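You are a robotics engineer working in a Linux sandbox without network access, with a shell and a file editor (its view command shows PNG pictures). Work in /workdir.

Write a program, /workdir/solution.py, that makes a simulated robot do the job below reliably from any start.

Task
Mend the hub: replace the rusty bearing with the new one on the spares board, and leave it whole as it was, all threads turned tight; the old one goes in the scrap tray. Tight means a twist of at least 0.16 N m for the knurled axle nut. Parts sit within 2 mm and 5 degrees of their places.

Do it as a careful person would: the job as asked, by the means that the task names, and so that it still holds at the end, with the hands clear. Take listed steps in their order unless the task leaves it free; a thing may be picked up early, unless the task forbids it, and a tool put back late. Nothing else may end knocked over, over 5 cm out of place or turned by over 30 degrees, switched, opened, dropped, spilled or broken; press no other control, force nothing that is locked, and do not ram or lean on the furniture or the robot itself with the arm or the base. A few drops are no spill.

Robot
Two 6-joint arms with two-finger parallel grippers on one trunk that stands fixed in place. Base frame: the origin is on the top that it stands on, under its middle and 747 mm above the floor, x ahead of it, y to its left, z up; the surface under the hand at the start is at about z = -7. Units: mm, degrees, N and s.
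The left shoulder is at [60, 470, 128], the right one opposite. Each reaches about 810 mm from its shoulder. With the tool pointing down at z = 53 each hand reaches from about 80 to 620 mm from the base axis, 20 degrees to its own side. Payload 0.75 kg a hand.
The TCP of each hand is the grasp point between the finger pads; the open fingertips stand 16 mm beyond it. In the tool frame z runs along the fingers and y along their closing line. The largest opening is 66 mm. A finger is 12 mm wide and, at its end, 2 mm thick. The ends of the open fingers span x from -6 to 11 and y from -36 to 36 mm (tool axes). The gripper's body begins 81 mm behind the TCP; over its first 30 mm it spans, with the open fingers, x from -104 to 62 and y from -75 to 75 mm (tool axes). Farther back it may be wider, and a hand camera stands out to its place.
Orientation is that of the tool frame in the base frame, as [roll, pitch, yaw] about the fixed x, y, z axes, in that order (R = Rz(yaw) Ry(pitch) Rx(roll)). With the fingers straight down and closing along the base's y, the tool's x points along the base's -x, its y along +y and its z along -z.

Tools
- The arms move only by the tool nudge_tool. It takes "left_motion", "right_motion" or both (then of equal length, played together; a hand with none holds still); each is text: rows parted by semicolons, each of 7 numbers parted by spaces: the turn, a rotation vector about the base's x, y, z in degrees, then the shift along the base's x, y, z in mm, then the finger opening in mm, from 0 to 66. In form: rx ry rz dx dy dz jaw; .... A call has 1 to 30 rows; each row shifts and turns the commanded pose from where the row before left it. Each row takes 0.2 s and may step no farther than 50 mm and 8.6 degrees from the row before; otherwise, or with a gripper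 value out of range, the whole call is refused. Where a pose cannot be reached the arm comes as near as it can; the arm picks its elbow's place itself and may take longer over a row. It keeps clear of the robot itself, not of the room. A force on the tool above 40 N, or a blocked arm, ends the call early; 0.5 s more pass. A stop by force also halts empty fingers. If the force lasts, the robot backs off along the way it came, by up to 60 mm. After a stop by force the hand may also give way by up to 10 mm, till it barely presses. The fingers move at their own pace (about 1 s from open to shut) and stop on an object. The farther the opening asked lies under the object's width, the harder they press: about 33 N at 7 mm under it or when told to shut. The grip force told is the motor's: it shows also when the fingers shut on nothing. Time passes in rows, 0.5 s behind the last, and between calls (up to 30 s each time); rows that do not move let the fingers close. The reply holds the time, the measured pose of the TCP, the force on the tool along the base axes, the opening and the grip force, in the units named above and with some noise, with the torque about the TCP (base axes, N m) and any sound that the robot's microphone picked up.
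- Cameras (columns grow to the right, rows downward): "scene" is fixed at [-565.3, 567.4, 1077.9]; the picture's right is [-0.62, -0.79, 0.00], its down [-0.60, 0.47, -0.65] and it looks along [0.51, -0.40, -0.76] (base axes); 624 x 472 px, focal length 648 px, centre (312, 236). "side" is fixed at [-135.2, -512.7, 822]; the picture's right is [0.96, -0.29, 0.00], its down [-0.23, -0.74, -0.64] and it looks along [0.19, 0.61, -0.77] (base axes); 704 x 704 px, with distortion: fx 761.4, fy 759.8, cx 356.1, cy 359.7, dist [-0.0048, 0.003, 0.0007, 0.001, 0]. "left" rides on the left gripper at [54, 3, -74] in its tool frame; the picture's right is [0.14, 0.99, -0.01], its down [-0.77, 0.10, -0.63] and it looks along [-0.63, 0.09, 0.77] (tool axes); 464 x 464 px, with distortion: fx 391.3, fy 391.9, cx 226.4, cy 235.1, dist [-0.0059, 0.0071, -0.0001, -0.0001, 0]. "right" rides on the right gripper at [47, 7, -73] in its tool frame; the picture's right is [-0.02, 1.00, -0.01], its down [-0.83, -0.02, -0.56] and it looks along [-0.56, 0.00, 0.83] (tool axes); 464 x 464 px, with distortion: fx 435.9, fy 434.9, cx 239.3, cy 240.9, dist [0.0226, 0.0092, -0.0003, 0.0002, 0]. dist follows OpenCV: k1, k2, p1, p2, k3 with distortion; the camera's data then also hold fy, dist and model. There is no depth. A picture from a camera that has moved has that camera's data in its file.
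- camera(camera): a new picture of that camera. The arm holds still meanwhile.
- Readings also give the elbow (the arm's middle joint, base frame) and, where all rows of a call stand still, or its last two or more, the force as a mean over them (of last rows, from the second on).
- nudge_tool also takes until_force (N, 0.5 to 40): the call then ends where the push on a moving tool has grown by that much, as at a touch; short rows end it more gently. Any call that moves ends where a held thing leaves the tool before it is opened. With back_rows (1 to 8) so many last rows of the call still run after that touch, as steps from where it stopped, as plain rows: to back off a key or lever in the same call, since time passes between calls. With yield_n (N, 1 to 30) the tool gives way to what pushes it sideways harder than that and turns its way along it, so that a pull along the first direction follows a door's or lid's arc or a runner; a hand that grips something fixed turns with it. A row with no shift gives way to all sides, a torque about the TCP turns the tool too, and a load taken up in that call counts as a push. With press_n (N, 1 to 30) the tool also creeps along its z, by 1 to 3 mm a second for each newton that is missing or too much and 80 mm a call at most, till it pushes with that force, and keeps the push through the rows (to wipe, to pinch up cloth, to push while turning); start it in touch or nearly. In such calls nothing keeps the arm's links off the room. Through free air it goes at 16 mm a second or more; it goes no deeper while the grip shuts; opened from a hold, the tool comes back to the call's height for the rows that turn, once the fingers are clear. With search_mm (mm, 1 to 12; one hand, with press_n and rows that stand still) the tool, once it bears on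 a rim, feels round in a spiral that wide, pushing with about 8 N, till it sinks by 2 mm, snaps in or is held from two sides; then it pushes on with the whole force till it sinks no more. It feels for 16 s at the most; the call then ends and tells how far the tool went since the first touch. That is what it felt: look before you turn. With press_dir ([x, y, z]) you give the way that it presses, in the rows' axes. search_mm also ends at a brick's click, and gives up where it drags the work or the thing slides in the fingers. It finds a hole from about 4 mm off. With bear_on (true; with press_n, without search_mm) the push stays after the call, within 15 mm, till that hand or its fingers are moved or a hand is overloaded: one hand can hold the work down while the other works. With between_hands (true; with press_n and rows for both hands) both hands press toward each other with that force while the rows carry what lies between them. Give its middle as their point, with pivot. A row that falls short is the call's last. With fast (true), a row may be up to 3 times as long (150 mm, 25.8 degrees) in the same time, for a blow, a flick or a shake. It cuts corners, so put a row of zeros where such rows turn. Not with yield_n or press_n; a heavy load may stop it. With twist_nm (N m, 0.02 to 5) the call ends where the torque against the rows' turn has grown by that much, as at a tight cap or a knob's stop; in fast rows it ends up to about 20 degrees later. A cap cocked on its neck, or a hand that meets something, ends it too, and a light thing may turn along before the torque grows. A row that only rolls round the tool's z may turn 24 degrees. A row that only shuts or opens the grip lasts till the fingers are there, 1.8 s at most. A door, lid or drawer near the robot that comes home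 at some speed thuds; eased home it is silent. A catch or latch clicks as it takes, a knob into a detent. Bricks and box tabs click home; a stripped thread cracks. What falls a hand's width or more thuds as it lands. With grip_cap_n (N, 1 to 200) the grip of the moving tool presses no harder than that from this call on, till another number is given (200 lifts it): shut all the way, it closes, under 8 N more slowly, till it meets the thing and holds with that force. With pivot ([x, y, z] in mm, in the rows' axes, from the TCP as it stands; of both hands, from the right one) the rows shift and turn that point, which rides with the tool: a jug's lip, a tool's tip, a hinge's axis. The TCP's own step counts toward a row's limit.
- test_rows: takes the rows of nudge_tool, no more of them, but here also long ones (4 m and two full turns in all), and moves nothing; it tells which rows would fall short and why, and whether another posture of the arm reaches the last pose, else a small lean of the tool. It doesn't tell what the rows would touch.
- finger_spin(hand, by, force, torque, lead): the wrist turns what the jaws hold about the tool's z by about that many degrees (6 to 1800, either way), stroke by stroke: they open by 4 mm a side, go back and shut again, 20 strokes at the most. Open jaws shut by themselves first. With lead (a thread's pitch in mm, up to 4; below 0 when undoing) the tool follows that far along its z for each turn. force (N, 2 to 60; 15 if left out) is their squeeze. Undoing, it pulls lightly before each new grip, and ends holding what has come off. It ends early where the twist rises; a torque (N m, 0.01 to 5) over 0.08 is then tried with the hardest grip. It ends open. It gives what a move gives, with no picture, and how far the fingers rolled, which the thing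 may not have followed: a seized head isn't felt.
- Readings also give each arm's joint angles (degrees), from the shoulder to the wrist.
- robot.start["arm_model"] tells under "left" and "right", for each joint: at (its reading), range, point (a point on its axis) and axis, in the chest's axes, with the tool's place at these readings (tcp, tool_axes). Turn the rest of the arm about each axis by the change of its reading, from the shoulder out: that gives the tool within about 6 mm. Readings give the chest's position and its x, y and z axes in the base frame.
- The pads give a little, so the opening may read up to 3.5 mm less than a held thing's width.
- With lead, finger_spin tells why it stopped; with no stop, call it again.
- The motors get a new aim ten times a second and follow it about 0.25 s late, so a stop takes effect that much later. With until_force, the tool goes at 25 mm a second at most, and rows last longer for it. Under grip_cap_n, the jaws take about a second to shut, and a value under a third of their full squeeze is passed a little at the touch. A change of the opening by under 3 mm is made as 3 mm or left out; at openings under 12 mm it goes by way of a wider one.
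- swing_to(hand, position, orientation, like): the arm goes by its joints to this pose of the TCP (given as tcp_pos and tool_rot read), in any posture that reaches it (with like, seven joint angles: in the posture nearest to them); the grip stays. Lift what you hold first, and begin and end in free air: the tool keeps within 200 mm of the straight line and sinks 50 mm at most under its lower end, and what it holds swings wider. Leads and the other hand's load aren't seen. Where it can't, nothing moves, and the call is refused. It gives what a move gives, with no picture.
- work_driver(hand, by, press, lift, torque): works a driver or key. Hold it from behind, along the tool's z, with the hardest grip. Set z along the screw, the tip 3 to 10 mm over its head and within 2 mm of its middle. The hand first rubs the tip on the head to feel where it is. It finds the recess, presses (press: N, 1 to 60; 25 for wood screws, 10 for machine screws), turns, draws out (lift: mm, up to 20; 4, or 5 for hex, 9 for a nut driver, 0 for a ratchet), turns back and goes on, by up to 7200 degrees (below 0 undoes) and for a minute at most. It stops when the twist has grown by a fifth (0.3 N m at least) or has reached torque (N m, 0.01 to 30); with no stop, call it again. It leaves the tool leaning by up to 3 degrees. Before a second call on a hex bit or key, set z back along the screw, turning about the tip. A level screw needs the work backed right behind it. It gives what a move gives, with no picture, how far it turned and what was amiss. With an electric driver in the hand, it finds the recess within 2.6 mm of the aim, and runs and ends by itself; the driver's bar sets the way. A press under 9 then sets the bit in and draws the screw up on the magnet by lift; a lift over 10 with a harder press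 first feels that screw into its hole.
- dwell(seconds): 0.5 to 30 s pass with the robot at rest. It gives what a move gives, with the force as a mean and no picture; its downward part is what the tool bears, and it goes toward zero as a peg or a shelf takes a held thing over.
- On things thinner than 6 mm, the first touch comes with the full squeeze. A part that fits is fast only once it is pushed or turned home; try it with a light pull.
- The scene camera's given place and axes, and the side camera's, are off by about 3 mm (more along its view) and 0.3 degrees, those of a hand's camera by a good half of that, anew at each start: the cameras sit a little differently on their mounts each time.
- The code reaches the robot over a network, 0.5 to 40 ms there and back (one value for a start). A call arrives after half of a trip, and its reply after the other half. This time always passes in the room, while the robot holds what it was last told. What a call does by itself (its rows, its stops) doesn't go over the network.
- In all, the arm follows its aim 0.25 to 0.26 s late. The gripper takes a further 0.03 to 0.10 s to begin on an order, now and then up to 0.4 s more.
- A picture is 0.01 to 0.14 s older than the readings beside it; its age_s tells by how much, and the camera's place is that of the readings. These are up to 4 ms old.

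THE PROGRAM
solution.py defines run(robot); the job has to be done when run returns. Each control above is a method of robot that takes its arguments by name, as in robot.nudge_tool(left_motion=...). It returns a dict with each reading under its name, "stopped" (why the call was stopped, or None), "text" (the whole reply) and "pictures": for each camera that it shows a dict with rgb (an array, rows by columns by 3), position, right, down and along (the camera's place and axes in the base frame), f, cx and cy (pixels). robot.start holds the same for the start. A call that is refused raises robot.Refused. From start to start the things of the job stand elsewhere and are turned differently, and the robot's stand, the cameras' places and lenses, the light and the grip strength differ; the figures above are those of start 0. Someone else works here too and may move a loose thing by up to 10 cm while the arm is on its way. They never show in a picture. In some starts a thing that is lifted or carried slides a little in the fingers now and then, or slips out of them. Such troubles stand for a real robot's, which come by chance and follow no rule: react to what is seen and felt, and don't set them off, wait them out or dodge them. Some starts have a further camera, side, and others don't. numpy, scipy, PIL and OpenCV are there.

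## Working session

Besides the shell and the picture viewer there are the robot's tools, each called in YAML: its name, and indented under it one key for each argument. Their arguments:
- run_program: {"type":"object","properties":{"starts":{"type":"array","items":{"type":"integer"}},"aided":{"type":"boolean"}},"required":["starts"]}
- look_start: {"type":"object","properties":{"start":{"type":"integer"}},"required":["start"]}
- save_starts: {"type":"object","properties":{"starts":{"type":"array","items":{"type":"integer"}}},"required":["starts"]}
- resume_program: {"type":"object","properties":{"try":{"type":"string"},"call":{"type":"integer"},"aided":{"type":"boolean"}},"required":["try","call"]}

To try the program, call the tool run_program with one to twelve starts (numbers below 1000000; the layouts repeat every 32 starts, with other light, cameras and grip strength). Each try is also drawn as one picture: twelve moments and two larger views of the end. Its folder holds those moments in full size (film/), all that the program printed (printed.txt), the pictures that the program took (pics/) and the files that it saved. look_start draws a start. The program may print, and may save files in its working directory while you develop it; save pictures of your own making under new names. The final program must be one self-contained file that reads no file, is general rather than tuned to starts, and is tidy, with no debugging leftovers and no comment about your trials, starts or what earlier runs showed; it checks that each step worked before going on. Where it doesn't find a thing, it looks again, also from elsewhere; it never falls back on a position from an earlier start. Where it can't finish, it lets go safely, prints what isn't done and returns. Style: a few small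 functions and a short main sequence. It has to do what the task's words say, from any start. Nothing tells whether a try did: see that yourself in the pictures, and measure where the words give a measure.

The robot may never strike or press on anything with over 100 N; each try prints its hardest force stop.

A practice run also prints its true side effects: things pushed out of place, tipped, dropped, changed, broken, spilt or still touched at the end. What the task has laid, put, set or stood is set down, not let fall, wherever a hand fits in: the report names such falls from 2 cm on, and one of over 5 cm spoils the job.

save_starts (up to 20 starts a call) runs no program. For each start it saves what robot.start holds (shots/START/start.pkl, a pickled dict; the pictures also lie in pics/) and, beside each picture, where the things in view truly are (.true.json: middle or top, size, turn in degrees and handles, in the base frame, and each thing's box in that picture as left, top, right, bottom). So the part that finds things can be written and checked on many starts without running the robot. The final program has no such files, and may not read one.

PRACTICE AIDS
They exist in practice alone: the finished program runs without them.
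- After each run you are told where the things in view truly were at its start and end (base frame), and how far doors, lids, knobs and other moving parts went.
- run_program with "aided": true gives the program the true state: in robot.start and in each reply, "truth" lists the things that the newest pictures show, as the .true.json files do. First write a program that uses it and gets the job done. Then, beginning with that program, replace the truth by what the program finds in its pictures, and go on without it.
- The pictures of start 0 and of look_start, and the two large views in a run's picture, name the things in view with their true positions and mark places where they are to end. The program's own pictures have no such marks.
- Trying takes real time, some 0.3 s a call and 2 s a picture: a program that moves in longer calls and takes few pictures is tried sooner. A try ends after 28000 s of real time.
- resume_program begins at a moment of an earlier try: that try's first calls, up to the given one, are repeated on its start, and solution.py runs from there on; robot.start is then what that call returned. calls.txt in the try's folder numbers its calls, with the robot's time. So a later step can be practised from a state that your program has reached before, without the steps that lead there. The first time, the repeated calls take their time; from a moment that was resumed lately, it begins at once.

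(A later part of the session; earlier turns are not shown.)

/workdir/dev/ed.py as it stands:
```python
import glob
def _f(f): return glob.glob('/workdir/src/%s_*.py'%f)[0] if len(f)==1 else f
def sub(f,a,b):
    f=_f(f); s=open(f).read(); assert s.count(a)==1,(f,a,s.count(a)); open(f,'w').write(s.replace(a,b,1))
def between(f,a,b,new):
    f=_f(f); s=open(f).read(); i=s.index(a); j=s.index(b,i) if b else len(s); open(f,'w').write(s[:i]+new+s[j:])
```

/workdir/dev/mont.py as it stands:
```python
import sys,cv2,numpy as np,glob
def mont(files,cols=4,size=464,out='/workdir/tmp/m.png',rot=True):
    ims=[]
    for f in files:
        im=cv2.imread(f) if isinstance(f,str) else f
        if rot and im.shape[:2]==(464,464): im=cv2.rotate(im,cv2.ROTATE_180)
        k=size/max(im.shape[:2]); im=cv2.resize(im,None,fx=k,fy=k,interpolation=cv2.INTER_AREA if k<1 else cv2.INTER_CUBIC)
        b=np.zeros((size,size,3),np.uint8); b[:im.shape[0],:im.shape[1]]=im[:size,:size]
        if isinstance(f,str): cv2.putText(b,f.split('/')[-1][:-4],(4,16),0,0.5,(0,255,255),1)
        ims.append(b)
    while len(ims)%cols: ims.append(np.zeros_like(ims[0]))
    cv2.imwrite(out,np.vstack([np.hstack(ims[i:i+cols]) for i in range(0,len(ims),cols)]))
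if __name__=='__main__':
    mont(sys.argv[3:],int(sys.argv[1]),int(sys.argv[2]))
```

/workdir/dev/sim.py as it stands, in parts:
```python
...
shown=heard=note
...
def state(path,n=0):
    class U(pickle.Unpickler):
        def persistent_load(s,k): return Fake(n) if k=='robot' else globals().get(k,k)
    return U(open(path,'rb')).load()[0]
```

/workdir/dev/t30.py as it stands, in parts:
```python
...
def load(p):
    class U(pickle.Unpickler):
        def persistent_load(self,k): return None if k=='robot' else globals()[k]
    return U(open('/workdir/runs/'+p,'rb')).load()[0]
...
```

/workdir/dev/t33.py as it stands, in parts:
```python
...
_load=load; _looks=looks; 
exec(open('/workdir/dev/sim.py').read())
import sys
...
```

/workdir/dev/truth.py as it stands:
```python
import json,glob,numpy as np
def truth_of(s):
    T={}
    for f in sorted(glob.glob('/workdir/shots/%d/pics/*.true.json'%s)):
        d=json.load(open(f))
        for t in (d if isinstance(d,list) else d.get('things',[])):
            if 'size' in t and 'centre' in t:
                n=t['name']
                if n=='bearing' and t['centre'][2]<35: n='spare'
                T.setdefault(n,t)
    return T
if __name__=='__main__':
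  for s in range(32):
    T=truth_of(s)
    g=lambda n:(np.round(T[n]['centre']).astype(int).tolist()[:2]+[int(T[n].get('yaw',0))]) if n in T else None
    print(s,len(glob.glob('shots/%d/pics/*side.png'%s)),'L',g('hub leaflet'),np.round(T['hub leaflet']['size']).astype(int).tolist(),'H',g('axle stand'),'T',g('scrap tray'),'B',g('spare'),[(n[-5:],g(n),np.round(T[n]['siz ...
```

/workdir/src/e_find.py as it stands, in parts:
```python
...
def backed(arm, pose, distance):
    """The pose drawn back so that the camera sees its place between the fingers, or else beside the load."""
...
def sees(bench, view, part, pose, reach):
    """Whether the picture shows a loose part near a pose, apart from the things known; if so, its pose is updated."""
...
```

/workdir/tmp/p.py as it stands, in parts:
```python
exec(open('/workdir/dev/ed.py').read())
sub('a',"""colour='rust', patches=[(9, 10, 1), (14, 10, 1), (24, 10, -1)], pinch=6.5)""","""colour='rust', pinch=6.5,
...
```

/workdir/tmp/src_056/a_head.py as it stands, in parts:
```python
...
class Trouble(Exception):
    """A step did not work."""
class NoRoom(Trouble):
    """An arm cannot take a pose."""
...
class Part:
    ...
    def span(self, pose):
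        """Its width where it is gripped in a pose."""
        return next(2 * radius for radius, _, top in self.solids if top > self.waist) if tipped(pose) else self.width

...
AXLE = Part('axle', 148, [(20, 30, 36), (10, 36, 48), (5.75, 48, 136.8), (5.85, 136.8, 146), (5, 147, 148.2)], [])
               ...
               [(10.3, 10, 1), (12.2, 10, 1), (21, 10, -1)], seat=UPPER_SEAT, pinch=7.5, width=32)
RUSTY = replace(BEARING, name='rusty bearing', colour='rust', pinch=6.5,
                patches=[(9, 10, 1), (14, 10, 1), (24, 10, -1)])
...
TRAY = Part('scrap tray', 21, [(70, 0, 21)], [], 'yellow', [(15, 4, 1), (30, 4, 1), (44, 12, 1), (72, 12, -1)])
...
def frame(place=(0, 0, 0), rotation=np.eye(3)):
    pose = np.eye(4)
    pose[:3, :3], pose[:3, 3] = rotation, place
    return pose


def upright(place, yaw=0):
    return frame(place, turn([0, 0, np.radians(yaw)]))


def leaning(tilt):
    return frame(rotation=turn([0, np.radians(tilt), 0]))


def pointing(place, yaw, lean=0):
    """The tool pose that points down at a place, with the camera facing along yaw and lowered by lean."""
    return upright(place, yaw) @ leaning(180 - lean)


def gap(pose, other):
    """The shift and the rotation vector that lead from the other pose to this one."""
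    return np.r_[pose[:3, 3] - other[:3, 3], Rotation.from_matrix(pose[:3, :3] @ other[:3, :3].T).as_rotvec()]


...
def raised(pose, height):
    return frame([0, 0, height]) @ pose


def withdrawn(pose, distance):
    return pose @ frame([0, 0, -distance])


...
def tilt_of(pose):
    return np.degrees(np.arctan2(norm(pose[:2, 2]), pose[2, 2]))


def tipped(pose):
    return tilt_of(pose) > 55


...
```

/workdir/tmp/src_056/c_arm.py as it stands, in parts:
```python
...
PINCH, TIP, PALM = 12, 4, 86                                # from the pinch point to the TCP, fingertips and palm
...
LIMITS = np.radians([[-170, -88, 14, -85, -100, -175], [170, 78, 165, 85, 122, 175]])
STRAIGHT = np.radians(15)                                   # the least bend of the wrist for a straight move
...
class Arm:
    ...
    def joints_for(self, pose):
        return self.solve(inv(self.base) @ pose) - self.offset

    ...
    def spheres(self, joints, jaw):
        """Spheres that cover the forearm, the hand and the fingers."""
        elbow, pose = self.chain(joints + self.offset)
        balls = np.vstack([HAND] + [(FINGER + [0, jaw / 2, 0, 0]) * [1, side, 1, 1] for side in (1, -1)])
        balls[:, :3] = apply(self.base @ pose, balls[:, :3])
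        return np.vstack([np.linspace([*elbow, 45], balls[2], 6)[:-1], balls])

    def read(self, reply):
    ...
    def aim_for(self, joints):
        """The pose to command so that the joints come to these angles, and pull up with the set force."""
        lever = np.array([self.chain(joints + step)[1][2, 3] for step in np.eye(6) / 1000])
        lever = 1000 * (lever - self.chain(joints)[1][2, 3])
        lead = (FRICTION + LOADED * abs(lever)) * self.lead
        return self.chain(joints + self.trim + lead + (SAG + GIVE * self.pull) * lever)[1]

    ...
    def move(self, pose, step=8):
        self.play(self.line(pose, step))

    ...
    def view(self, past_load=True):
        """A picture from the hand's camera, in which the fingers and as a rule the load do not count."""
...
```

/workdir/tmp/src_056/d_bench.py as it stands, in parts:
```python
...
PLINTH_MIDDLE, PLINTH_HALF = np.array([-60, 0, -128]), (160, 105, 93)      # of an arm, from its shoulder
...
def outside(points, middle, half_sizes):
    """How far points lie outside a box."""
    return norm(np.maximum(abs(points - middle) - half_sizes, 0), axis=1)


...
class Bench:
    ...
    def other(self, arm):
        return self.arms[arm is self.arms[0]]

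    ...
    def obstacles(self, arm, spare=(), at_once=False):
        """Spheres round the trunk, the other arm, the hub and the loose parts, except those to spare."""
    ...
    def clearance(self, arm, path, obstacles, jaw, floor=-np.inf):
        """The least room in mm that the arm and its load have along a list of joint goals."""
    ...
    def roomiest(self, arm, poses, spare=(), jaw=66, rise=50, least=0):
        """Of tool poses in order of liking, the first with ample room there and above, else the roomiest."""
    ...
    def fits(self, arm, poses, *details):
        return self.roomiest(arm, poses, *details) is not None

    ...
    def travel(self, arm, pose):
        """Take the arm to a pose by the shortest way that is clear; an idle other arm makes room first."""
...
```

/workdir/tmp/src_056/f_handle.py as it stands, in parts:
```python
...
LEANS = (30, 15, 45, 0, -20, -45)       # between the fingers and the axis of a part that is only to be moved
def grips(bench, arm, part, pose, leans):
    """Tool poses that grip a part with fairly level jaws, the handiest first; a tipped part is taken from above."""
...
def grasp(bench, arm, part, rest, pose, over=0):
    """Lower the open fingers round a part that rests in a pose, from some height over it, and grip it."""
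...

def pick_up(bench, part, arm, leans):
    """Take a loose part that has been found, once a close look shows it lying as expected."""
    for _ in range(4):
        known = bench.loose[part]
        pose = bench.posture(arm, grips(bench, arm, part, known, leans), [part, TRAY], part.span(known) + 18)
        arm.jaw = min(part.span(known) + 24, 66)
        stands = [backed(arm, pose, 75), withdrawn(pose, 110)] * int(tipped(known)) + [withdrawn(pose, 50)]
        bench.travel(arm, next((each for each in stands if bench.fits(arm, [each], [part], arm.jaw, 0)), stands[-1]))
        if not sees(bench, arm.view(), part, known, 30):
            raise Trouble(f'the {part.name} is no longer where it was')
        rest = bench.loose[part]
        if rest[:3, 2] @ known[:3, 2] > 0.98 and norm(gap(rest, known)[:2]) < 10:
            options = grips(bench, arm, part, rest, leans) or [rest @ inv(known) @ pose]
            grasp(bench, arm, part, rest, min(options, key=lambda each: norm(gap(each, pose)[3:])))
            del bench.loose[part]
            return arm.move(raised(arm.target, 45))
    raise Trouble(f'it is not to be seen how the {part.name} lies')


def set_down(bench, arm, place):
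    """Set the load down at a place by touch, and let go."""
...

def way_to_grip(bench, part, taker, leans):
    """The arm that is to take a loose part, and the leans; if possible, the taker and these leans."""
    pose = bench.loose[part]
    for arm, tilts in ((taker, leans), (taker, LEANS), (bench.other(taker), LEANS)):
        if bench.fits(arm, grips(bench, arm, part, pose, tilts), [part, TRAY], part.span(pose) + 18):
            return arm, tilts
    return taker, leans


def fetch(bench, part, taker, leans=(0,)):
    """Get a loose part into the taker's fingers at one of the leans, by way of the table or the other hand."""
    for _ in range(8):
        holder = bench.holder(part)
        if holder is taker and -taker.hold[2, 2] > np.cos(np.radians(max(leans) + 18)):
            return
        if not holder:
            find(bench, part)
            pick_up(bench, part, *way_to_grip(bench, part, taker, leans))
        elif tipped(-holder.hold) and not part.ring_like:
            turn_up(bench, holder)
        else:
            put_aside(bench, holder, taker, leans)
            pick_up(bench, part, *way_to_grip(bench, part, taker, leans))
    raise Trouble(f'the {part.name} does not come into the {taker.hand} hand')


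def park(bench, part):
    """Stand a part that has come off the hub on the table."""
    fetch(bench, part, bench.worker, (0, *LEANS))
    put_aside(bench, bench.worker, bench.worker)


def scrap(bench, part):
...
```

View /workdir/runs/057_start145/film.png

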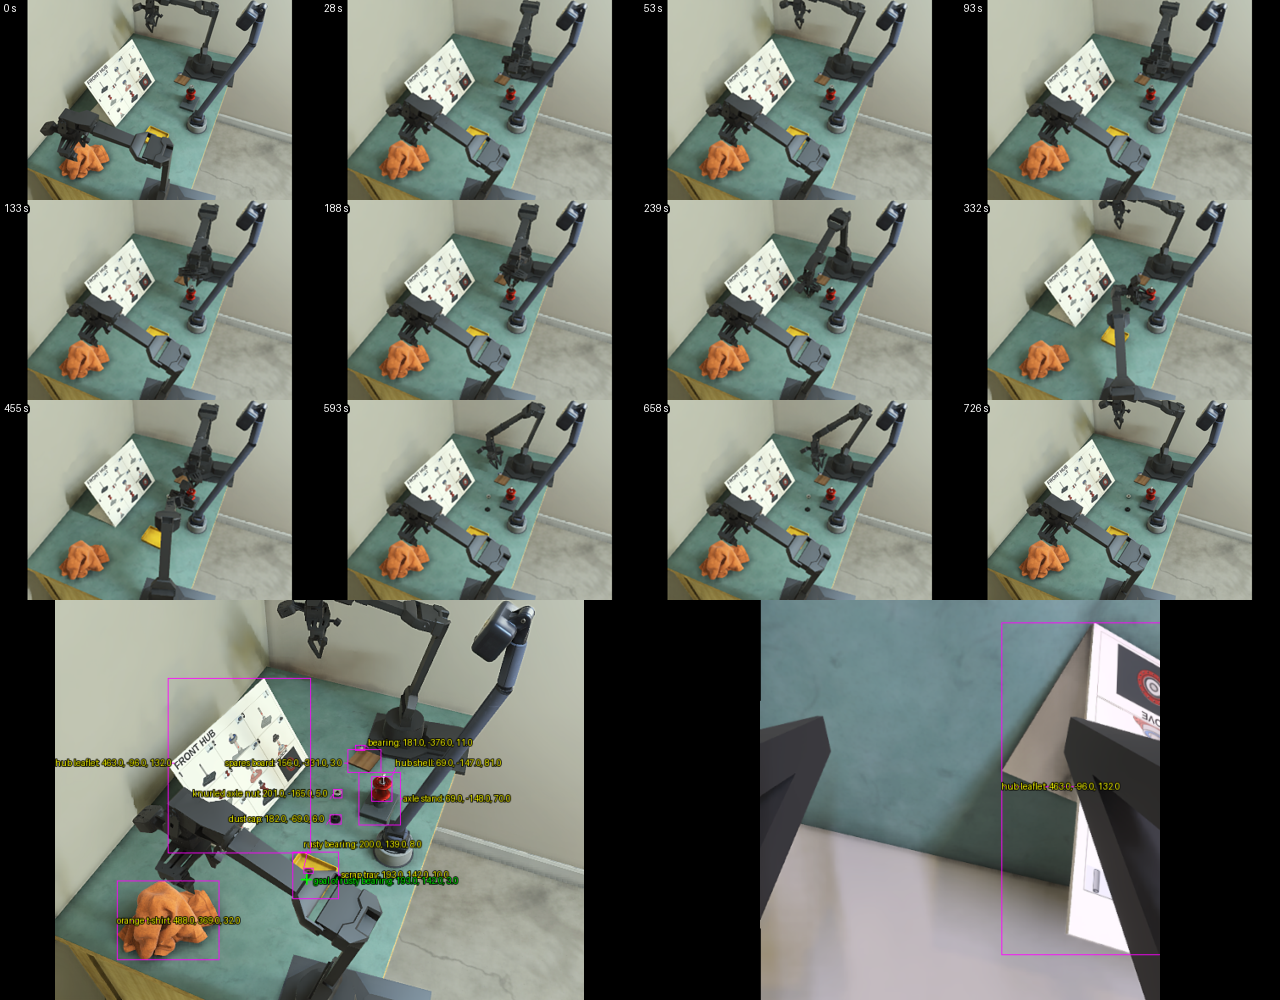

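```bash
cd /workdir && grep -l test_rows dev/*.py; for f in $(grep -l test_rows dev/*.py | tail -2); do echo "--- $f"; cat $f | cut -c1-220; done; cat dev/build.py; grep -B1 -A6 'travel right.*\[ *1[89]' runs/057_start177/all.txt | sed -n '/STEP mount new/,$p' | cut -c1-200 | tail -22
```

```text
# usage: build.py [STATE.pkl [EXTRA.py]] | build.py final
import sys,glob,zlib,re,py_compile
L=''.join(open(f).read() for f in sorted(glob.glob('/workdir/src/*.py'))).split('\n')
if sys.argv[1:]==['final']:
    s=re.sub(r'\n{4,}','\n\n\n','\n'.join(l[:-4] if l.endswith('  #R') else l for l in L if not l.endswith('#D')))
else:
    s='\n'.join(l for l in L if not l.endswith('#R'))
    if sys.argv[1:] and sys.argv[1]!='-':
        R=[]
        for a in sys.argv[1].split(','):
            d,n=a.split(':'); d='/workdir/runs/'+d
            t=[float(l.split()[1]) for l in open(d+'/calls.txt') if l.split()[0]==n][0]
            R.append((t,zlib.compress(open(d+'/state%s.pkl'%n,'rb').read())))
        s+='RESUME = %r\n'%R
    if sys.argv[2:]: s+=open(sys.argv[2]).read()
open('/workdir/solution.py','w').write(s); py_compile.compile('/workdir/solution.py',doraise=True)
387/539 STEP mount new bearing [('axle st', 69, -148, 70, 0), ('bearing', 70, -148, 50, 0), ('bearing', 181, -376, 11, 29), ('rusty b', 192, 141, 8, 0)]
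387/539    travel right [ 216.5  -387.17   71.64] [  28.  -17.  135.    0.   63. -129.] room 19 ends 19 34
391/547   see loose new bearing [ 179.01 -373.14    5.51] [ 17.9 -19.9] 0.9 scores [0.77 0.77 0.9 ] p48
391/547    travel right [ 212.08 -388.52   49.06] [  5.  14. 122.  19.  82. -17.] room 19 ends 19 31
--
506/685 STEP mount dust cap [('axle st', 69, -148, 70, 0), ('dust ca', 205, -169, 6, 0)]
506/685    travel right [ 191.13 -200.1    73.74] [ 64.   7. 112.   0.  61.  -0.] room 30 ends 45 11
509/689   see loose dust cap [ 204.03 -167.51    0.08] [0.1 0.1] 0.75 scores [0.75 0.75 0.75] p58
509/689    travel right [ 204.1  -167.44   58.69] [ 64.  15. 106.   0.  60.   0.] room 38 ends 38 4
512/692   see loose dust cap [ 203.79 -167.97    0.44] [0.1 0. ] 0.67 scores [0.67 0.67 0.67] p59
520/701    creep 1 11.3/5 7.1/4 5.3/5 3.2/5 1.2/4 0.8/4 -1.0/3 aim 0.4 [-0.19  0.5 ] trim [-0.1  0.2 -0.2 -0.1 -0.  -0.2]
522/703  grasp dust cap 18.1 33.0 f -0.7 [-0.27 -0.45  7.2 ]
523/703   see hand dust cap [ 203.81 -167.74    0.38] [0.4 0.3] 0.67 scores [0.67 0.59 0.49 0.36] slid [-0.45  0.38 -0.01 -0.1   0.36  0.  ] free [-0.42  0.39 -0.   -0.17  0.56  0.  ] p60
--
563/745   see loose axle nut [184.4  -81.02   3.12] [0. 0.] 0.78 scores [0.78 0.78 0.78] p64
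563/745    travel right [184.43 -81.    59.34] [72. 27. 89.  0. 65.  0.] room 36 ends 36 4
566/748   see loose axle nut [184.72 -80.16   1.45] [0. 0.] 0.71 scores [0.71 0.71 0.71] p65
574/757    creep 1 12.5/5 8.0/4 4.7/4 3.9/4 2.2/4 0.9/5 -1.7/2 aim 1.0 [-0.93 -1.98] trim [-0.1  0.2 -0.4 -0.   0.2 -0. ]
576/759  grasp axle nut 23.2 33.4 f 0.5 [-1.89 -0.28  4.43]
577/759   see hand axle nut [184.9  -79.51   1.25] [ 0.2 -0. ] 0.72 scores [0.72 0.64 0.41 0.44] slid [-0.81  0.03  0.27 -0.11 -0.03 -0.  ] free [-0.97  0.06  0.49 -0.2  -0.2  -0.  ] p66
578/761    travel right [ 108.47 -133.31  198.14] [82.  8. 87.  0. 86. -7.] room 27 ends 27 10
581/765   see hub hub shell [  68.07 -147.88   51.57] [-0.4  0.3] 0.64 p67
```

```bash
cd /workdir && ls runs/057_start145/*.pkl && cat dev/e21.py | head -30 && cat > dev/e22.py <<'E'
def probe(bench):
    arm=bench.arms[1]; rng=np.random.default_rng(1); out=[]
    arm.jaw=55
    bench.travel(arm, pointing([290,-380,130], 20))
    obs=bench.obstacles(arm,[AXLE,*bench.loose])
    tcp=frame([0,0,-PINCH])
    while len(out)<700:
        place=rng.uniform([-20,-520,3],[260,-280,30])
        t=rng.uniform(0,50); a=rng.uniform(0,360)
        pose=upright(place,a)@leaning(t)@pointing([0,0,0],rng.uniform(0,360))
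        if abs(pose[2,1])>0.45: continue
        j=arm.joints_for(pose)
        if (j<LIMITS[0]).any() or (j>LIMITS[1]).any() or abs(j[4])<STRAIGHT or abs(j[5])>2.7: continue
        c=bench.clearance(arm,[j],obs,55)
        if not -35<c<35: continue
        rows=[];prev=arm.aim
        for p in (frame([290,-380,130],pose[:3,:3]),frame([*(place[:2]+[40,40]),60],pose[:3,:3]),pose):
            aim=arm.aim_for(arm.joints_for(p)); st=gap(aim@tcp,prev@tcp); prev=aim
            rows.append([*np.degrees(st[3:]),*st[:3],55])
        text=';'.join(' '.join('%.3f'%v for v in r) for r in rows)
        try: r=bench.robot.test_rows(right_motion=text)
        except bench.robot.Refused as e: r=dict(text='REFUSED '+str(e))
        out.append((pose,j,prev,c,r['text']))
        if len(out)<6: print(round(c),{k:v for k,v in r.items() if k!='truth'})
    pickle.dump(out,open('probe.pkl','wb'))
def experiment(bench,steps): return [(probe,)]
E
python3 dev/build.py 057_start145:405 dev/e22.py
```

```text
runs/057_start145/shown.pkl
runs/057_start145/state195.pkl
runs/057_start145/state2.pkl
runs/057_start145/state244.pkl
runs/057_start145/state247.pkl
runs/057_start145/state32.pkl
runs/057_start145/state405.pkl
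runs/057_start145/state62.pkl
runs/057_start145/state86.pkl

_set_down, _dropped = set_down, set()
def set_down(bench, arm, place):
    part = arm.load
    if part.name in _dropped or part.colour == 'rust':
        return _set_down(bench, arm, place)
    _dropped.add(part.name)
    lean = 78 if part.height < 20 else 45
    pose = bench.posture(arm, [pointing(place + [0, 0, 85 if part.colour == 'red' else 64], arm.heading(place) + s, lean) for s in SWINGS], (), 30, 0)
    bench.travel(arm, pose)
    arm.grip(66)
    raise Trouble('dropped on purpose')
_persist = persist
def persist(bench, step, *details):
    if step is mount: raise Trouble('enough')
    if step is remove and details[0].colour == 'rust': raise Trouble('enough')
    try: return _persist(bench, step, *details)
    except Trouble:
        if step is not remove or details[0] in bench.stack: raise
        note('GAVE UP', details[0].name); recover(bench)
VEERS = (0, 15, -15, 30)
_guesses = guesses
def guesses(*a):
    for k, g in enumerate(_guesses(*a)):
        if k < 7: yield g
```

resume_program:
  try: "057_start145"
  call: 405
  aided: true

```text
start 145: the program ran to its end; ended at 552 s after 710 calls; force stops 0; side effects: none; picture: runs/058_start145/film.png
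truly, at the start (base frame, mm): axle stand middle [69.0, -148.0, 70.0], turned -99.0 degrees; hub shell middle [69.0, -148.0, 81.0], turned -99.0 degrees; bearing middle [181.0, -376.0, 11.0], turned -157.0 degrees; dust cap middle [69.0, -148.0, 123.0], turned -99.0 degrees; knurled axle nut middle [69.0, -148.0, 138.0], turned 126.0 degrees; rusty bearing middle [69.0, -148.0, 112.0], turned -99.0 degrees; scrap tray top [193.0, 142.0, 3.0], turned 77.0 degrees; orange t-shirt middle [488.0, 369.0, 32.0], its own corners (two of the hem, then the upper outer ends) [[483.0, 456.0, 1.0], [493.0, 377.0, 1.0], [385.0, 333.0, 0.0], [568.0, 418.0, 0.0]], the middle of its top edge [450.0, 283.0, 1.0], 21% lying open; spares board middle [156.0, -331.0, 3.0], turned -106.0 degrees; hub leaflet middle [463.0, -96.0, 132.0], turned -104.0 degrees
truly, at the end (base frame, mm): axle stand middle [69.0, -148.0, 70.0], turned -99.0 degrees; spacer tube middle [69.0, -148.0, 81.0], turned -91.0 degrees; hub shell middle [69.0, -147.0, 81.0], turned -91.0 degrees; bearing middle [181.0, -376.0, 11.0], turned -157.0 degrees; dust cap middle [182.0, -69.0, 6.0], turned -110.0 degrees; knurled axle nut middle [201.0, -165.0, 5.0], turned 135.0 degrees; rusty bearing middle [200.0, 139.0, 8.0], turned 123.0 degrees; scrap tray top [193.0, 142.0, 3.0], turned 77.0 degrees; orange t-shirt middle [488.0, 369.0, 32.0], its own corners (two of the hem, then the upper outer ends) [[483.0, 456.0, 1.0], [493.0, 377.0, 1.0], [385.0, 333.0, 0.0], [568.0, 418.0, 0.0]], the middle of its top edge [450.0, 283.0, 1.0], 21% lying open; spares board middle [156.0, -331.0, 3.0], turned -106.0 degrees; hub leaflet middle [463.0, -96.0, 132.0], turned -104.0 degrees; scrap tray middle [193.0, 142.0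, 10.0], turned -103.0 degrees
-4 {'stopped': None, 'text': "right hand would fall short: row 3 (row 3: the arm would meet the robot's body; short by 12.0 mm and 0.0 degrees; no clear posture reaches the last pose from here; it does with the tool turned by [-4.0, 15.0, 0.0] degrees about the base axes)", 'right hand would fall short': "row 3 (row 3: the arm would meet the robot's body; short by 12.0 mm and 0.0 degrees; no clear posture reaches the last pose from here; it does with the tool turned by [-4.0, 15.0, 0.0] degrees about the base axes)", 'pictures': {}}
-3 {'stopped': None, 'text': "right hand would fall short: row 3 (row 3: the arm would meet the robot's body; short by 7.0 mm and 0.0 degrees; no clear posture reaches the last pose from here; it does with the tool turned by [-14.0, -2.0, 5.0] degrees about the base axes)", 'right hand would fall short': "row 3 (row 3: the arm would meet the robot's body; short by 7.0 mm and 0.0 degrees; no clear posture reaches the last pose from here; it does with the tool turned by [-14.0, -2.0, 5.0] degrees about the base axes)", 'pictures': {}}
25 {'stopped': None, 'text': 'every row is in reach', 'every row is in reach': '', 'pictures': {}}
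-34 {'stopped': None, 'text': "right hand would fall short: row 2, 3 (row 2: the arm would meet the robot's body; short by 111.0 mm and 0.0 degrees; no clear posture reaches the last pose from here)", 'right hand would fall short': "row 2, 3 (row 2: the arm would meet the robot's body; short by 111.0 mm and 0.0 degrees; no clear posture reaches the last pose from here)", 'pictures': {}}
22 {'stopped': None, 'text': 'every row is in reach', 'every row is in reach': '', 'pictures': {}}
The hub is mended, and the rusty bearing is in the scrap tray.
```

```bash
cd /workdir && cat > dev/t34.py <<'E'
exec(open('/workdir/dev/sim.py').read())
import re
from collections import Counter
b=state('/workdir/runs/057_start145/state405.pkl'); arm=b.arms[1]
P=pickle.load(open('/workdir/runs/058_start145/probe.pkl','rb'))
print(np.degrees(arm.offset),arm.base[:3,3])
print(Counter(re.sub(r'[-\d.]+ (mm|deg)','',t.split(';')[0]) for *_,t in P).most_common(12))
R=[(c,'every' in t,*p[:3,3],*np.degrees(j)) for p,j,a,c,t in P if 'every' in t or 'short: row 3 ' in t]
R=np.array(R)
for lo in range(-35,35,5):
    m=(R[:,0]>=lo)&(R[:,0]<lo+5); print(lo,m.sum(),R[m,1].mean().round(2) if m.any() else '')
for p,j,a,c,t in sorted(P,key=lambda r:-r[3]):
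    if 'short: row 3 ' in t and c>3:
        balls=arm.spheres(j,55); d=outside(balls[:,:3],arm.shoulder+PLINTH_MIDDLE,PLINTH_HALF)-balls[:,3]
        print(round(c),p[:3,3],(a[:3,3]-p[:3,3]),p[:3,2].round(1),np.degrees(j).round(),d.argmin(),round(d.min()),round(norm(balls[7,:2]-arm.shoulder[:2])-110),re.findall(r'short by [\d.]+',t))
E
python3 dev/t34.py | cut -c1-200 | head -80
```

```text
[ 0.6 -0.  -0.  -0.5 -0.3 -0.3] [0.  0.  2.1]
[('every row is in reach', 334), ("right hand would fall short: row 3 (row 3: the arm would meet the robot's body", 263), ("right hand would fall short: row 2, 3 (row 2: the arm would meet the robot's
-35 23 0.0
-30 45 0.07
-25 25 0.16
-20 44 0.16
-15 106 0.13
-10 40 0.55
-5 57 0.68
0 38 0.79
5 57 0.95
10 50 0.98
15 37 1.0
20 31 1.0
25 20 1.0
30 24 1.0
12 [ 222.2 -456.8    8.3] [-1.5 -1.2  1. ] [-0. -0. -1.] [   4.   -9.  143.    0.   47. -130.] 8 12 59 ['short by 9.0']
9 [   2.8 -305.5   16.8] [ 0.2 -0.6  0. ] [-0.4 -0.1 -0.9] [ 82.  -3. 141.  28.  53.  81.] 18 9 73 ['short by 6.0']
7 [ 216.8 -454.4   10.7] [-1.1 -0.5  1. ] [-0.   0.2 -1. ] [ -8. -10. 145.  14.  49.  16.] 10 7 52 ['short by 15.0']
7 [  22.5 -304.8   27.9] [ 1.7 -1.4 -0.4] [ 0.1 -0.  -1. ] [110.  -9. 139.  -7.  54. -54.] 13 7 70 ['short by 6.0']
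4 [ 219.1 -502.7   22.8] [-1.5 -0.8  1. ] [ 0.1  0.  -1. ] [-13. -16. 145.   2.  48. -61.] 13 5 42 ['short by 18.0']
4 [  50.7 -344.4   15.4] [ 0.  -3.   0.4] [-0.1 -0.5 -0.8] [ 87.  10. 132.   5.  71.  30.] 20 4 128 ['short by 6.0']
```

```bash
cd /workdir && cat > dev/t35.py <<'E'
exec(open('/workdir/dev/sim.py').read())
b=state('/workdir/runs/057_start145/state405.pkl'); arm=b.arms[1]
S=[s for s in pickle.load(open('/workdir/runs/057_start145/shown.pkl','rb')) if s['tag']=='loose' and s['part']['name']=='new bearing']
part=next(p for p in b.loose if p.name=='new bearing')
obs=b.obstacles(arm,[part,TRAY])
for s in S:
    r=[]
    for lean in (0,)+LEANS[:3]+LEANS[4:]:
        c=[b.clearance(arm,[arm.joints_for(e) for e in (g,raised(g,50),withdrawn(g,50))],obs,50) for g in grips(b,arm,part,s['pose'],(lean,))]
        r.append(round(max(c)) if c else None)
        if lean==0: c0=np.round(c).astype(int)
    print(s['n'],s['pose'][:3,3],np.degrees(s['pose'][:2,2]),r,c0[:12])
E
python3 dev/t35.py
```

```text
46 [ 178.7 -374.5    5.7] [ 20.3 -12.8] [8, 3, 16, -3, 16, -3] [  1  -4  -4   1   8  -8  -8   8 -10   8   5 -11]
47 [ 180.8 -374.1    5.5] [ 11.4 -21.6] [0, 17, 1, 3, 17, 3] [-15 -15 -15 -15 -15 -15 -15 -15 -15  -9 -15  -9]
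48 [ 180.9 -374.1    7.6] [ 12.4 -23.3] [3, 20, 4, 0, 18, 0] [-15 -15 -15 -15 -15 -15 -15 -11 -11 -15  -5 -15]
49 [ 177.  -374.1    3. ] [ 21.2 -15.6] [7, 1, 15, -4, 13, -4] [ -4  -4  -8   2  -8   2 -10   7 -12   3 -10 -15]
50 [ 181.3 -374.4    5.2] [  9.5 -16.7] [1, 17, 3, 4, 16, 4] [-15 -15 -15 -15 -15 -15 -15 -15 -15 -10 -15 -10]
51 [ 177.2 -374.2    2.9] [ 20.6 -15.7] [7, 2, 14, -4, 14, -4] [ -5  -5  -8   1  -8   1 -11   7 -12 -11   3 -12]
52 [ 181.3 -374.4    5.5] [  9.5 -18.3] [0, 15, 0, 2, 16, 2] [-15 -15 -15 -15 -15 -15 -15 -15 -15 -15 -15  -9]
53 [ 179.  -374.     5.5] [ 18.2 -16.6] [8, 11, 19, 0, 15, 0] [ -9  -9  -5  -5 -11   1 -12 -11   1   8 -13   3]
54 [ 181.5 -374.1    5.5] [  9.2 -19.4] [0, 20, -2, 5, 16, 1] [-15 -15 -15 -15 -15 -15 -15 -15 -14 -14 -15  -8]
55 [ 179.  -373.7    5.7] [ 19.2 -16.6] [8, 7, 15, -4, 19, -4] [ -5  -5  -9  -9   1 -10   1   8 -12 -10   5 -12]
56 [ 181.3 -374.3    6.1] [ 11.7 -21.6] [1, 17, 2, 4, 18, 4] [-15 -15 -15 -15 -15 -14 -14 -15  -8 -15  -8 -15]
57 [ 179.  -373.7    6.1] [ 18.8 -17.3] [8, 10, 19, 0, 14, 0] [ -8  -8  -4  -4 -10   2 -12 -10   2   8 -12   4]
58 [ 181.1 -373.4    7.9] [ 14.8 -25.1] [3, 4, 9, -3, 15, -3] [-14 -13 -13 -14 -13  -9  -9 -13 -13  -4 -13  -9]
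```

```bash
cd /workdir && python3 - <<'E'
exec(open('/workdir/dev/ed.py').read())
between('f','def way_to_grip(','def fetch(','')
between('f','def pick_up(','def set_down(','''def way_to_grip(bench, part, taker, leans):
    """The arm that is to take a loose part, its leans and its pose; if possible, the taker at these leans."""
    rest, ways = bench.loose[part], ((taker, leans), (taker, LEANS), (bench.other(taker), LEANS))
    for room, (arm, tilts) in product((10, 0) if 10 < tilt_of(rest) < 55 else (0,), ways):
        pose = bench.roomiest(arm, grips(bench, arm, part, rest, tilts), [part, TRAY], part.span(rest) + 18, 50, room)
        if pose is not None:
            return arm, tilts, pose
    raise NoRoom(f'no hand has room to grip the {part.name}')


def pick_up(bench, part, taker, leans):
    """Take a loose part that has been found, once a close look shows it lying as expected."""
    for _ in range(4):
        known = bench.loose[part]
        arm, tilts, pose = way_to_grip(bench, part, taker, leans)
        arm.jaw = min(part.span(known) + 24, 66)
        stands = [backed(arm, pose, 75), withdrawn(pose, 110)] * int(tipped(known)) + [withdrawn(pose, 50)]
        bench.travel(arm, next((each for each in stands if bench.fits(arm, [each], [part], arm.jaw, 0)), stands[-1]))
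        if not sees(bench, arm.view(), part, known, 30):
            raise Trouble(f'the {part.name} is no longer where it was')
        rest = bench.loose[part]
        options = grips(bench, arm, part, rest, tilts) or [rest @ inv(known) @ pose]
        grip = min(options, key=lambda each: norm(gap(each, pose)[3:]))
        agrees = rest[:3, 2] @ known[:3, 2] > 0.98 and norm(gap(rest, known)[:2]) < 10
        if agrees and bench.fits(arm, [grip], [part, TRAY], part.span(rest) + 18, 30, -3):
            grasp(bench, arm, part, rest, grip)
            del bench.loose[part]
            return arm.move(raised(arm.target, 45))
    raise Trouble(f'it is not to be seen how the {part.name} lies')


''')
s=open('/workdir/src/f_handle.py').read()
s=s.replace("pick_up(bench, part, *way_to_grip(bench, part, taker, leans))","pick_up(bench, part, taker, leans)")
open('/workdir/src/f_handle.py','w').write(s)
E
grep -n 'way_to_grip' dev/*.py src/*.py; for r in 145 187; do grep -B16 -A3 'TROUBLE the fingers missed the rusty' runs/057_start$r/all.txt | cut -c1-230; echo; done; grep -B8 -A22 'held thing left' runs/057_start177/all.txt | cut -c1-230
```

```text
src/f_handle.py:79:def way_to_grip(bench, part, taker, leans):
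src/f_handle.py:93:        arm, tilts, pose = way_to_grip(bench, part, taker, leans)
256/324   see hub hub shell [  47.44 -157.75   59.04] [ 0.  -0.4] 0.23 p35
256/324   see hub hub shell [  49.94 -157.07   61.58] [0.9 0.4] 0.11 p35
256/324   see hub hub shell [  59.91 -150.77   63.57] [ 0.9 -0.2] 0.0 p35
256/324   see hub hub shell [  69.38 -147.38   66.34] [-0.9 -1. ] 0.07 p35
256/324  helper sees [ 4.38  2.04 -2.36] [-64.11  63.61  44.2  -73.36  84.26 110.63]
259/332  helper holds 25.6 [-0.76 -0.28 -1.7 ] [('axle st', 69, -148, 70, 0)]
260/333   bear -4 [-0.74 -0.38  0.26] [-3.2, 9.5, 5.4] [('axle st', 69, -148, 70, 0)]
261/334   bear -8 [-0.7  -0.38  0.14] [-1.0, 4.9, 10.6] [('axle st', 69, -148, 70, 0)]
262/335   bear -12 [-0.61 -0.48  0.08] [-0.3, 6.4, 16.0] [('axle st', 69, -148, 70, 0)]
263/336   bear -16 [-0.56 -0.48  0.01] [4.6, -6.8, 19.9] [('axle st', 69, -148, 70, 0)]
263/336    travel right [  65.53 -170.79  185.77] [89.  0. 97.  0. 83.  1.] room 33 ends 36 19
266/342   see hub hub shell [  69.   -148.86   51.68] [-0.3  0.5] 0.59 p36
266/342    travel right [  68.46 -148.03  188.1 ] [ 88.   5.  92.   0.  84. -74.] room 20 ends 31 14
269/346   see hub hub shell [  69.48 -147.97   51.6 ] [-0.3  0.5] 0.58 p37
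279/358    creep 1 29.8/4 20.3/5 13.9/4 8.3/4 5.0/5 3.0/5 2.3/4 0.7/4 -1.0/5 aim 1.0 [ 0.56 -0.52] trim [-0.1 -0.3  0.3  0.2 -0.3 -0.1]
281/360  grasp rusty bearing 35.8 33.4 f 0.9 [-0.63 -0.81  4.91]
281/360 TROUBLE the fingers missed the rusty bearing | remove:1612 take_off:1334 grip_on_axle:1285 grasp:1066
281/360   ! anchor refused
290/371 STEP remove rusty bearing [('axle st', 69, -148, 70, 0), ('bearing', 181, -376, 11, 29), ('rusty b', 70, -148, 112, 0)]
290/371    travel left [330.1 410.1 317.9] [-11.  -2.  74.  -3. 109.   3.] room 36 ends 36 32

326/420   see hub hub shell [203.04  -1.76  62.94] [ 0.2 -0.1] 0.0 p39
326/420   see hub hub shell [200.11 -15.04  65.61] [-0.3 -0.1] 0.0 p39
326/420  helper sees [ 0.16 -0.17 -1.99] [ 73.62  15.82 134.13   2.61 -40.02   1.29]
329/428  helper holds 27.2 [-0.08  0.82  0.83] [('axle st', 191, 3, 61, 0)]
330/429   bear -4 [-0.11  0.72 -0.75] [3.5, 6.8, 0.5] [('axle st', 191, 3, 61, 0)]
331/430   bear -8 [-0.22  0.38 -0.72] [0.7, 4.5, 3.2] [('axle st', 191, 3, 61, 0)]
332/431   bear -12 [-0.08  0.21 -0.83] [2.5, 4.8, 9.6] [('axle st', 191, 3, 61, 0)]
333/432   bear -16 [ 0.09  0.35 -1.21] [0.7, 6.2, 14.9] [('axle st', 191, 3, 61, 0)]
334/433   bear -20 [-0.42 -1.3  -5.58] [2.5, 11.4, 17.6] [('axle st', 191, 3, 61, 0)]
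335/434   bear -24 [-0.66 -1.52 -6.4 ] [4.6, 11.2, 19.8] [('axle st', 191, 3, 61, 0)]
335/434    travel left [186.32  24.47 181.58] [-75.  32.  58.   2.  89.   2.] room 22 ends 45 25
338/441   see hub hub shell [190.8   -0.17  50.5 ] [-0.   0.4] 0.6 p40
338/441    travel left [190.74   0.39 184.55] [-76.  38.  48.   2.  93. -13.] room 25 ends 25 5
341/443   see hub hub shell [190.64  -0.66  50.98] [0.2 0.6] 0.63 p41
351/456    creep 1 27.3/5 18.0/4 11.4/4 9.0/5 5.3/6 3.7/3 2.6/4 2.3/5 -0.4/4 aim 2.1 [-0.71  0.46] trim [ 0.2 -0.1  0.1 -0.1 -0.3  0.2]
353/457  grasp rusty bearing 35.7 33.4 f 0.4 [-0.81  0.48  5.62]
353/457 TROUBLE the fingers missed the rusty bearing | remove:1612 take_off:1334 grip_on_axle:1285 grasp:1066
363/469 STEP remove rusty bearing [('axle st', 191, 3, 61, 0), ('bearing', 213, -192, 0, 22), ('rusty b', 191, 3, 103, 0)]
363/469    travel right [ 330.  -410.   318.1] [ 12.  -2.  74.   3. 108.   2.] room 27 ends 33 26
369/478    travel left [180.39  21.99 181.58] [-76.  33.  57.   2.  89. -14.] room 35 ends 35 3

686/905   see hub hub shell [  66.97 -147.92   52.44] [-0.1  0.1] 0.62 p75
686/905   see axle axle nut [  66.85 -147.74  133.48] [-0. -0.] 0.73 lift 2.37 p75
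692/911    creep 1 7.9/4 5.1/4 3.7/3 2.5/5 1.6/4 0.4/5 aim 0.4 [0.26 0.81] trim [-0.1  0.  -0.   0.1 -0.1 -0. ]
694/913  nut 2.4 [  66.86 -147.73] [-0.14  0.24  5.89] 23.7 12.8 [('axle st', 68, -149, 70, 0), ('knurled', 68, -149, 136, 0)]
700/925   see hub hub shell [  66.76 -147.86   52.41] [-0.   0.1] 0.61 p76
700/925   see axle axle nut [  66.65 -147.7   132.67] [-0. -0.] 0.73 lift 1.56 p76
706/931    creep 1 8.6/4 5.5/5 3.7/4 2.4/4 1.7/4 -0.2/5 aim 0.5 [-0.82 -0.15] trim [-0.   0.  -0.   0.1  0.   0.2]
708/933  nut 1.6 [  66.72 -147.73] [0.31 0.23 5.5 ] 24.4 15.8 [('axle st', 68, -149, 70, 0), ('knurled', 68, -149, 135, 0)]
709/938   ! right ['stopped in row 11 (right hand): the held thing left the tool; the commanded pose is now the measured one'] [  77.45 -148.52  137.14] [1.0, -3.6, -3.2]
709/938 TROUBLE the right arm was stopped on its way | mount:1621 screw_down:1507 roll:571 play:491
716/944 STEP mount axle nut [('axle st', 68, -149, 70, 0), ('knurled', 68, -149, 135, 0)]
716/944    travel right [  74.24 -171.56  184.95] [ 87.   0.  97.   0.  83. -16.] room 38 ends 38 15
719/948   see hub hub shell [  67.15 -149.33   52.02] [-0.1  0.2] 0.66 p77
723/953   see hub hub shell [  67.09 -148.36   52.35] [0.  0.2] 0.62 p78
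723/953   see axle axle nut [  67.04 -148.06  132.39] [ 0. -0.] 0.69 lift 1.28 p78
735/966    creep 1 31.9/4 28.0/5 23.7/4 19.7/5 15.3/5 11.8/5 7.5/4 5.0/4 3.3/5 3.0/4 0.9/5 -0.1/4 aim 0.6 [0.11 0.22] trim [-0.1  0.  -0.  -0.1 -0.1  0.3]
737/968  nut 1.3 [  67.11 -148.1 ] [-0.15 -0.06  5.98] 24.5 15.9 [('axle st', 68, -149, 70, 0), ('knurled', 68, -149, 135, 0)]
738/970   ! right ['stopped in row 4 (right hand): the torque grew by the amount asked; the commanded pose is now the measured one'] [  67.75 -147.63  138.38] [-0.4, -3.5, -0.6]
741/973   tighten -141 lag 2.11 0.22 [-98.0, 127.0]
742/974   tighten -139 lag 2.42 0.27 [-98.0, 126.0]
743/976   tighten -137 lag 2.64 0.31 [-98.0, 124.0]
746/980    travel right [  74.6  -171.93  184.95] [ 87.   0.  97.   0.  83. -16.] room 31 ends 32 22
749/986   see hub hub shell [  67.23 -149.4    51.97] [-0.1  0.3] 0.65 p79
749/986   see axle axle nut [  67.03 -149.05  131.88] [ 0. -0.] 0.8 lift 0.76 p79
749/986  nut end 0.7628648417287707
749/986    travel right [  74.52 -172.85  184.95] [ 87.   0.  97.   0.  83. -16.] room 45 ends 45 3
752/989   see hub hub shell [  67.24 -149.24   51.99] [-0.1  0.1] 0.66 p80
752/989   see axle axle nut [  67.08 -149.05  131.92] [ 0. -0.] 0.81 lift 0.81 p80
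752/989  mounted axle nut 0.8097557978855718 [('axle st', 68, -149, 70, 0), ('knurled', 68, -149, 135, 0)]
756/992    travel right [ 330.  -410.1  318. ] [ 12.  -2.  73.   0. 109.   1.] room 39 ends 39 19
760/997 END [('axle st', 68, -149, 70, 0), ('bearing', 68, -149, 50, 0), ('hub she', 68, -149, 81, 0), ('bearing', 68, -149, 112, 0), ('dust ca', 68, -149, 123, 0), ('knurled', 68, -149, 135, 0), ('rusty b', 192, 141, 8, 0)]
```

```bash
cd /workdir && for d in runs/04[45]* runs/05*; do if grep -q 'helper holds' $d/all.txt 2>/dev/null; then sz=$(grep -o 'size [0-9.]*' $d/all.txt | head -1); awk -v d=$d -v sz="$sz" '/helper holds/{h=1} /creep/{c=$0} /grasp rusty/{if(h){n=split(c,a," aim"); m=split(a[1],b," "); print substr(d,6),sz,b[m-2],b[m-1],b[m],"|",$5,$9,$10,$11,$12}; h=0} /  pull [0-9]/{p=$3} /travel/{if(p){print "      last pull",p}; p=0}' $d/all.txt | paste -s; fi; done | cut -c1-220
```

```text
044_start49 size 0.942 1.1/4 0.5/3 0.1/5 | 29.0 [1. 0.38 5.97] 	      last pull 7.8
045_start45 size 1.023 0.7/4 0.7/5 -0.3/11 | 30.9 [0.01 0.19 6.34] 	      last pull 7.1
045_start54 size 0.965 5.0/4 4.0/4 -0.1/6 | 29.7 [0.13 0.4 6.1 ]	      last pull 7.1
045_start55 size 0.998 4.0/6 2.5/6 0.2/5 | 31.4 [-0.57 0.56 6.76] 	      last pull 7.1
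045_start59 size 0.936 2.1/5 0.9/5 0.2/13 | 28.6 [0.82 0.32 6.33] 	      last pull 7.1
050_start33 size 0.958 3.0/5 1.8/5 0.0/5 | 29.5 [0.08 1.18 6.25] 	      last pull 7.1
050_start38 size 1.064 3.8/5 2.8/5 -0.1/5 | 32.9 [-0.8 -0.67 6.85] 	      last pull 7.8
050_start44 size 0.952 3.5/5 1.4/4 0.1/6 | 28.9 [-0.17 -0.39 6.3 ]	      last pull 7.8
052_start42  1.4/4 0.6/5 -0.0/6 | 32.2 [ 0.08 -0.19 6.82]	      last pull 7.8
054_start47 size 1.044 4.4/4 0.5/1 -0.6/6 | 32.0 [-0.24 1.52 5.96] 	      last pull 7.8
054_start51 size 1.006 3.0/5 1.9/6 -0.1/3 | 30.4 [-0.33 0.2 6.56] 	      last pull 7.8
054_start52 size 0.952 1.2/5 0.9/5 -0.3/4 | 28.9 [-0.06 -0.19 5.85] 	      last pull 7.8
054_start58 size 1.065 1.8/0 1.4/4 0.1/5 | 32.5 [-0.91 0.58 6.61] 	      last pull 7.8
054_start62 size 1.073 1.4/2 1.4/4 -0.3/5 | 33.5 [-0.64 -0.28 6.59] 	      last pull 8.5
056_start113 size 0.948 2.6/5 1.0/5 0.1/7 | 28.6 [ 0.3 -0.28 6.25]	      last pull 7.8
056_start118 size 0.973 3.3/4 1.7/5 -0.0/3 | 29.7 [0.06 0.35 6.28] 	      last pull 6.4
056_start123 size 0.944 1.7/5 0.5/4 -0.3/5 | 28.5 [0.59 0.32 6.14] 	      last pull 7.1
057_start145 size 0.956 2.3/4 0.7/4 -1.0/5 | 35.8 [-0.63 -0.81 4.91] 	057_start145 size 0.956 1.4/4 0.7/5 0.1/8 | 29.2 [-0.12 0.1 6.32] 	      last pull 7.1
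057_start155 size 0.936 0.4/7 0.4/8 0.4/10 | 28.3 [-0.18 -0.38 6.5 ]	      last pull 7.1
057_start177 size 0.957 2.3/2 0.8/5 0.1/5 | 28.7 [ 0.26 -0.06 6.44]	      last pull 7.1
057_start187 size 0.931 2.6/4 2.3/5 -0.4/4 | 35.7 [-0.81 0.48 5.62] 	057_start187 size 0.931 3.6/5 2.2/5 0.0/4 | 28.9 [-0.12 0.12 6.11] 	      last pull 7.8
```

```bash
cd /workdir && python3 - <<'E'
exec(open('/workdir/dev/ed.py').read())
sub('a',"colour='rust', pinch=6.5,","colour='rust', pinch=7,")
E
ls runs/057_start177/state*.pkl runs/056_start113/state*.pkl | xargs -n1 basename | paste -s; python3 dev/build.py 057_start145:405,056_start113:340
```

```text
state190.pkl	state2.pkl	state244.pkl	state247.pkl	state32.pkl	state340.pkl	state494.pkl	state547.pkl	state62.pkl	state84.pkl	state193.pkl	state2.pkl	state245.pkl	state248.pkl	state32.pkl	state342.pkl	state506.pkl	state560.pkl	state62.pkl	state84.pkl
```

resume_program:
  try: "057_start145"
  call: 405
  aided: true

```text
start 145: the program ran to its end; ended at 975 s after 357 calls; force stops 0; side effects: none; picture: runs/059_start145/film.png
truly, at the start (base frame, mm): axle stand middle [69.0, -148.0, 70.0], turned -99.0 degrees; hub shell middle [69.0, -148.0, 81.0], turned -99.0 degrees; bearing middle [181.0, -376.0, 11.0], turned -157.0 degrees; dust cap middle [69.0, -148.0, 123.0], turned -99.0 degrees; knurled axle nut middle [69.0, -148.0, 138.0], turned 126.0 degrees; rusty bearing middle [69.0, -148.0, 112.0], turned -99.0 degrees; scrap tray top [193.0, 142.0, 3.0], turned 77.0 degrees; orange t-shirt middle [488.0, 369.0, 32.0], its own corners (two of the hem, then the upper outer ends) [[483.0, 456.0, 1.0], [493.0, 377.0, 1.0], [385.0, 333.0, 0.0], [568.0, 418.0, 0.0]], the middle of its top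 edge [450.0, 283.0, 1.0], 21% lying open; spares board middle [156.0, -331.0, 3.0], turned -106.0 degrees; hub leaflet middle [463.0, -96.0, 132.0], turned -104.0 degrees
truly, at the end (base frame, mm): axle stand middle [69.0, -148.0, 70.0], turned -99.0 degrees; hub shell middle [69.0, -148.0, 81.0], turned -91.0 degrees; bearing middle [69.0, -148.0, 112.0], turned -75.0 degrees; dust cap middle [69.0, -148.0, 123.0], turned -95.0 degrees; knurled axle nut middle [69.0, -148.0, 135.0], turned 126.0 degrees; rusty bearing middle [200.0, 139.0, 8.0], turned 123.0 degrees; scrap tray top [193.0, 142.0, 3.0], turned 77.0 degrees; orange t-shirt middle [488.0, 369.0, 32.0], its own corners (two of the hem, then the upper outer ends) [[483.0, 456.0, 1.0], [493.0, 377.0, 1.0], [385.0, 333.0, 0.0], [568.0, 418.0, 0.0]], the middle of its top edge [450.0, 283.0, 1.0], 21% lying open; spares board middle [156.0, -330.0, 3.0], turned -106.0 degrees; hub leaflet middle [463.0, -96.0, 132.0], turned -104.0 degrees; scrap tray middle [193.0, 142.0, 10.0], turned -103.0 degrees
The hub is mended, and the rusty bearing is in the scrap tray.
```

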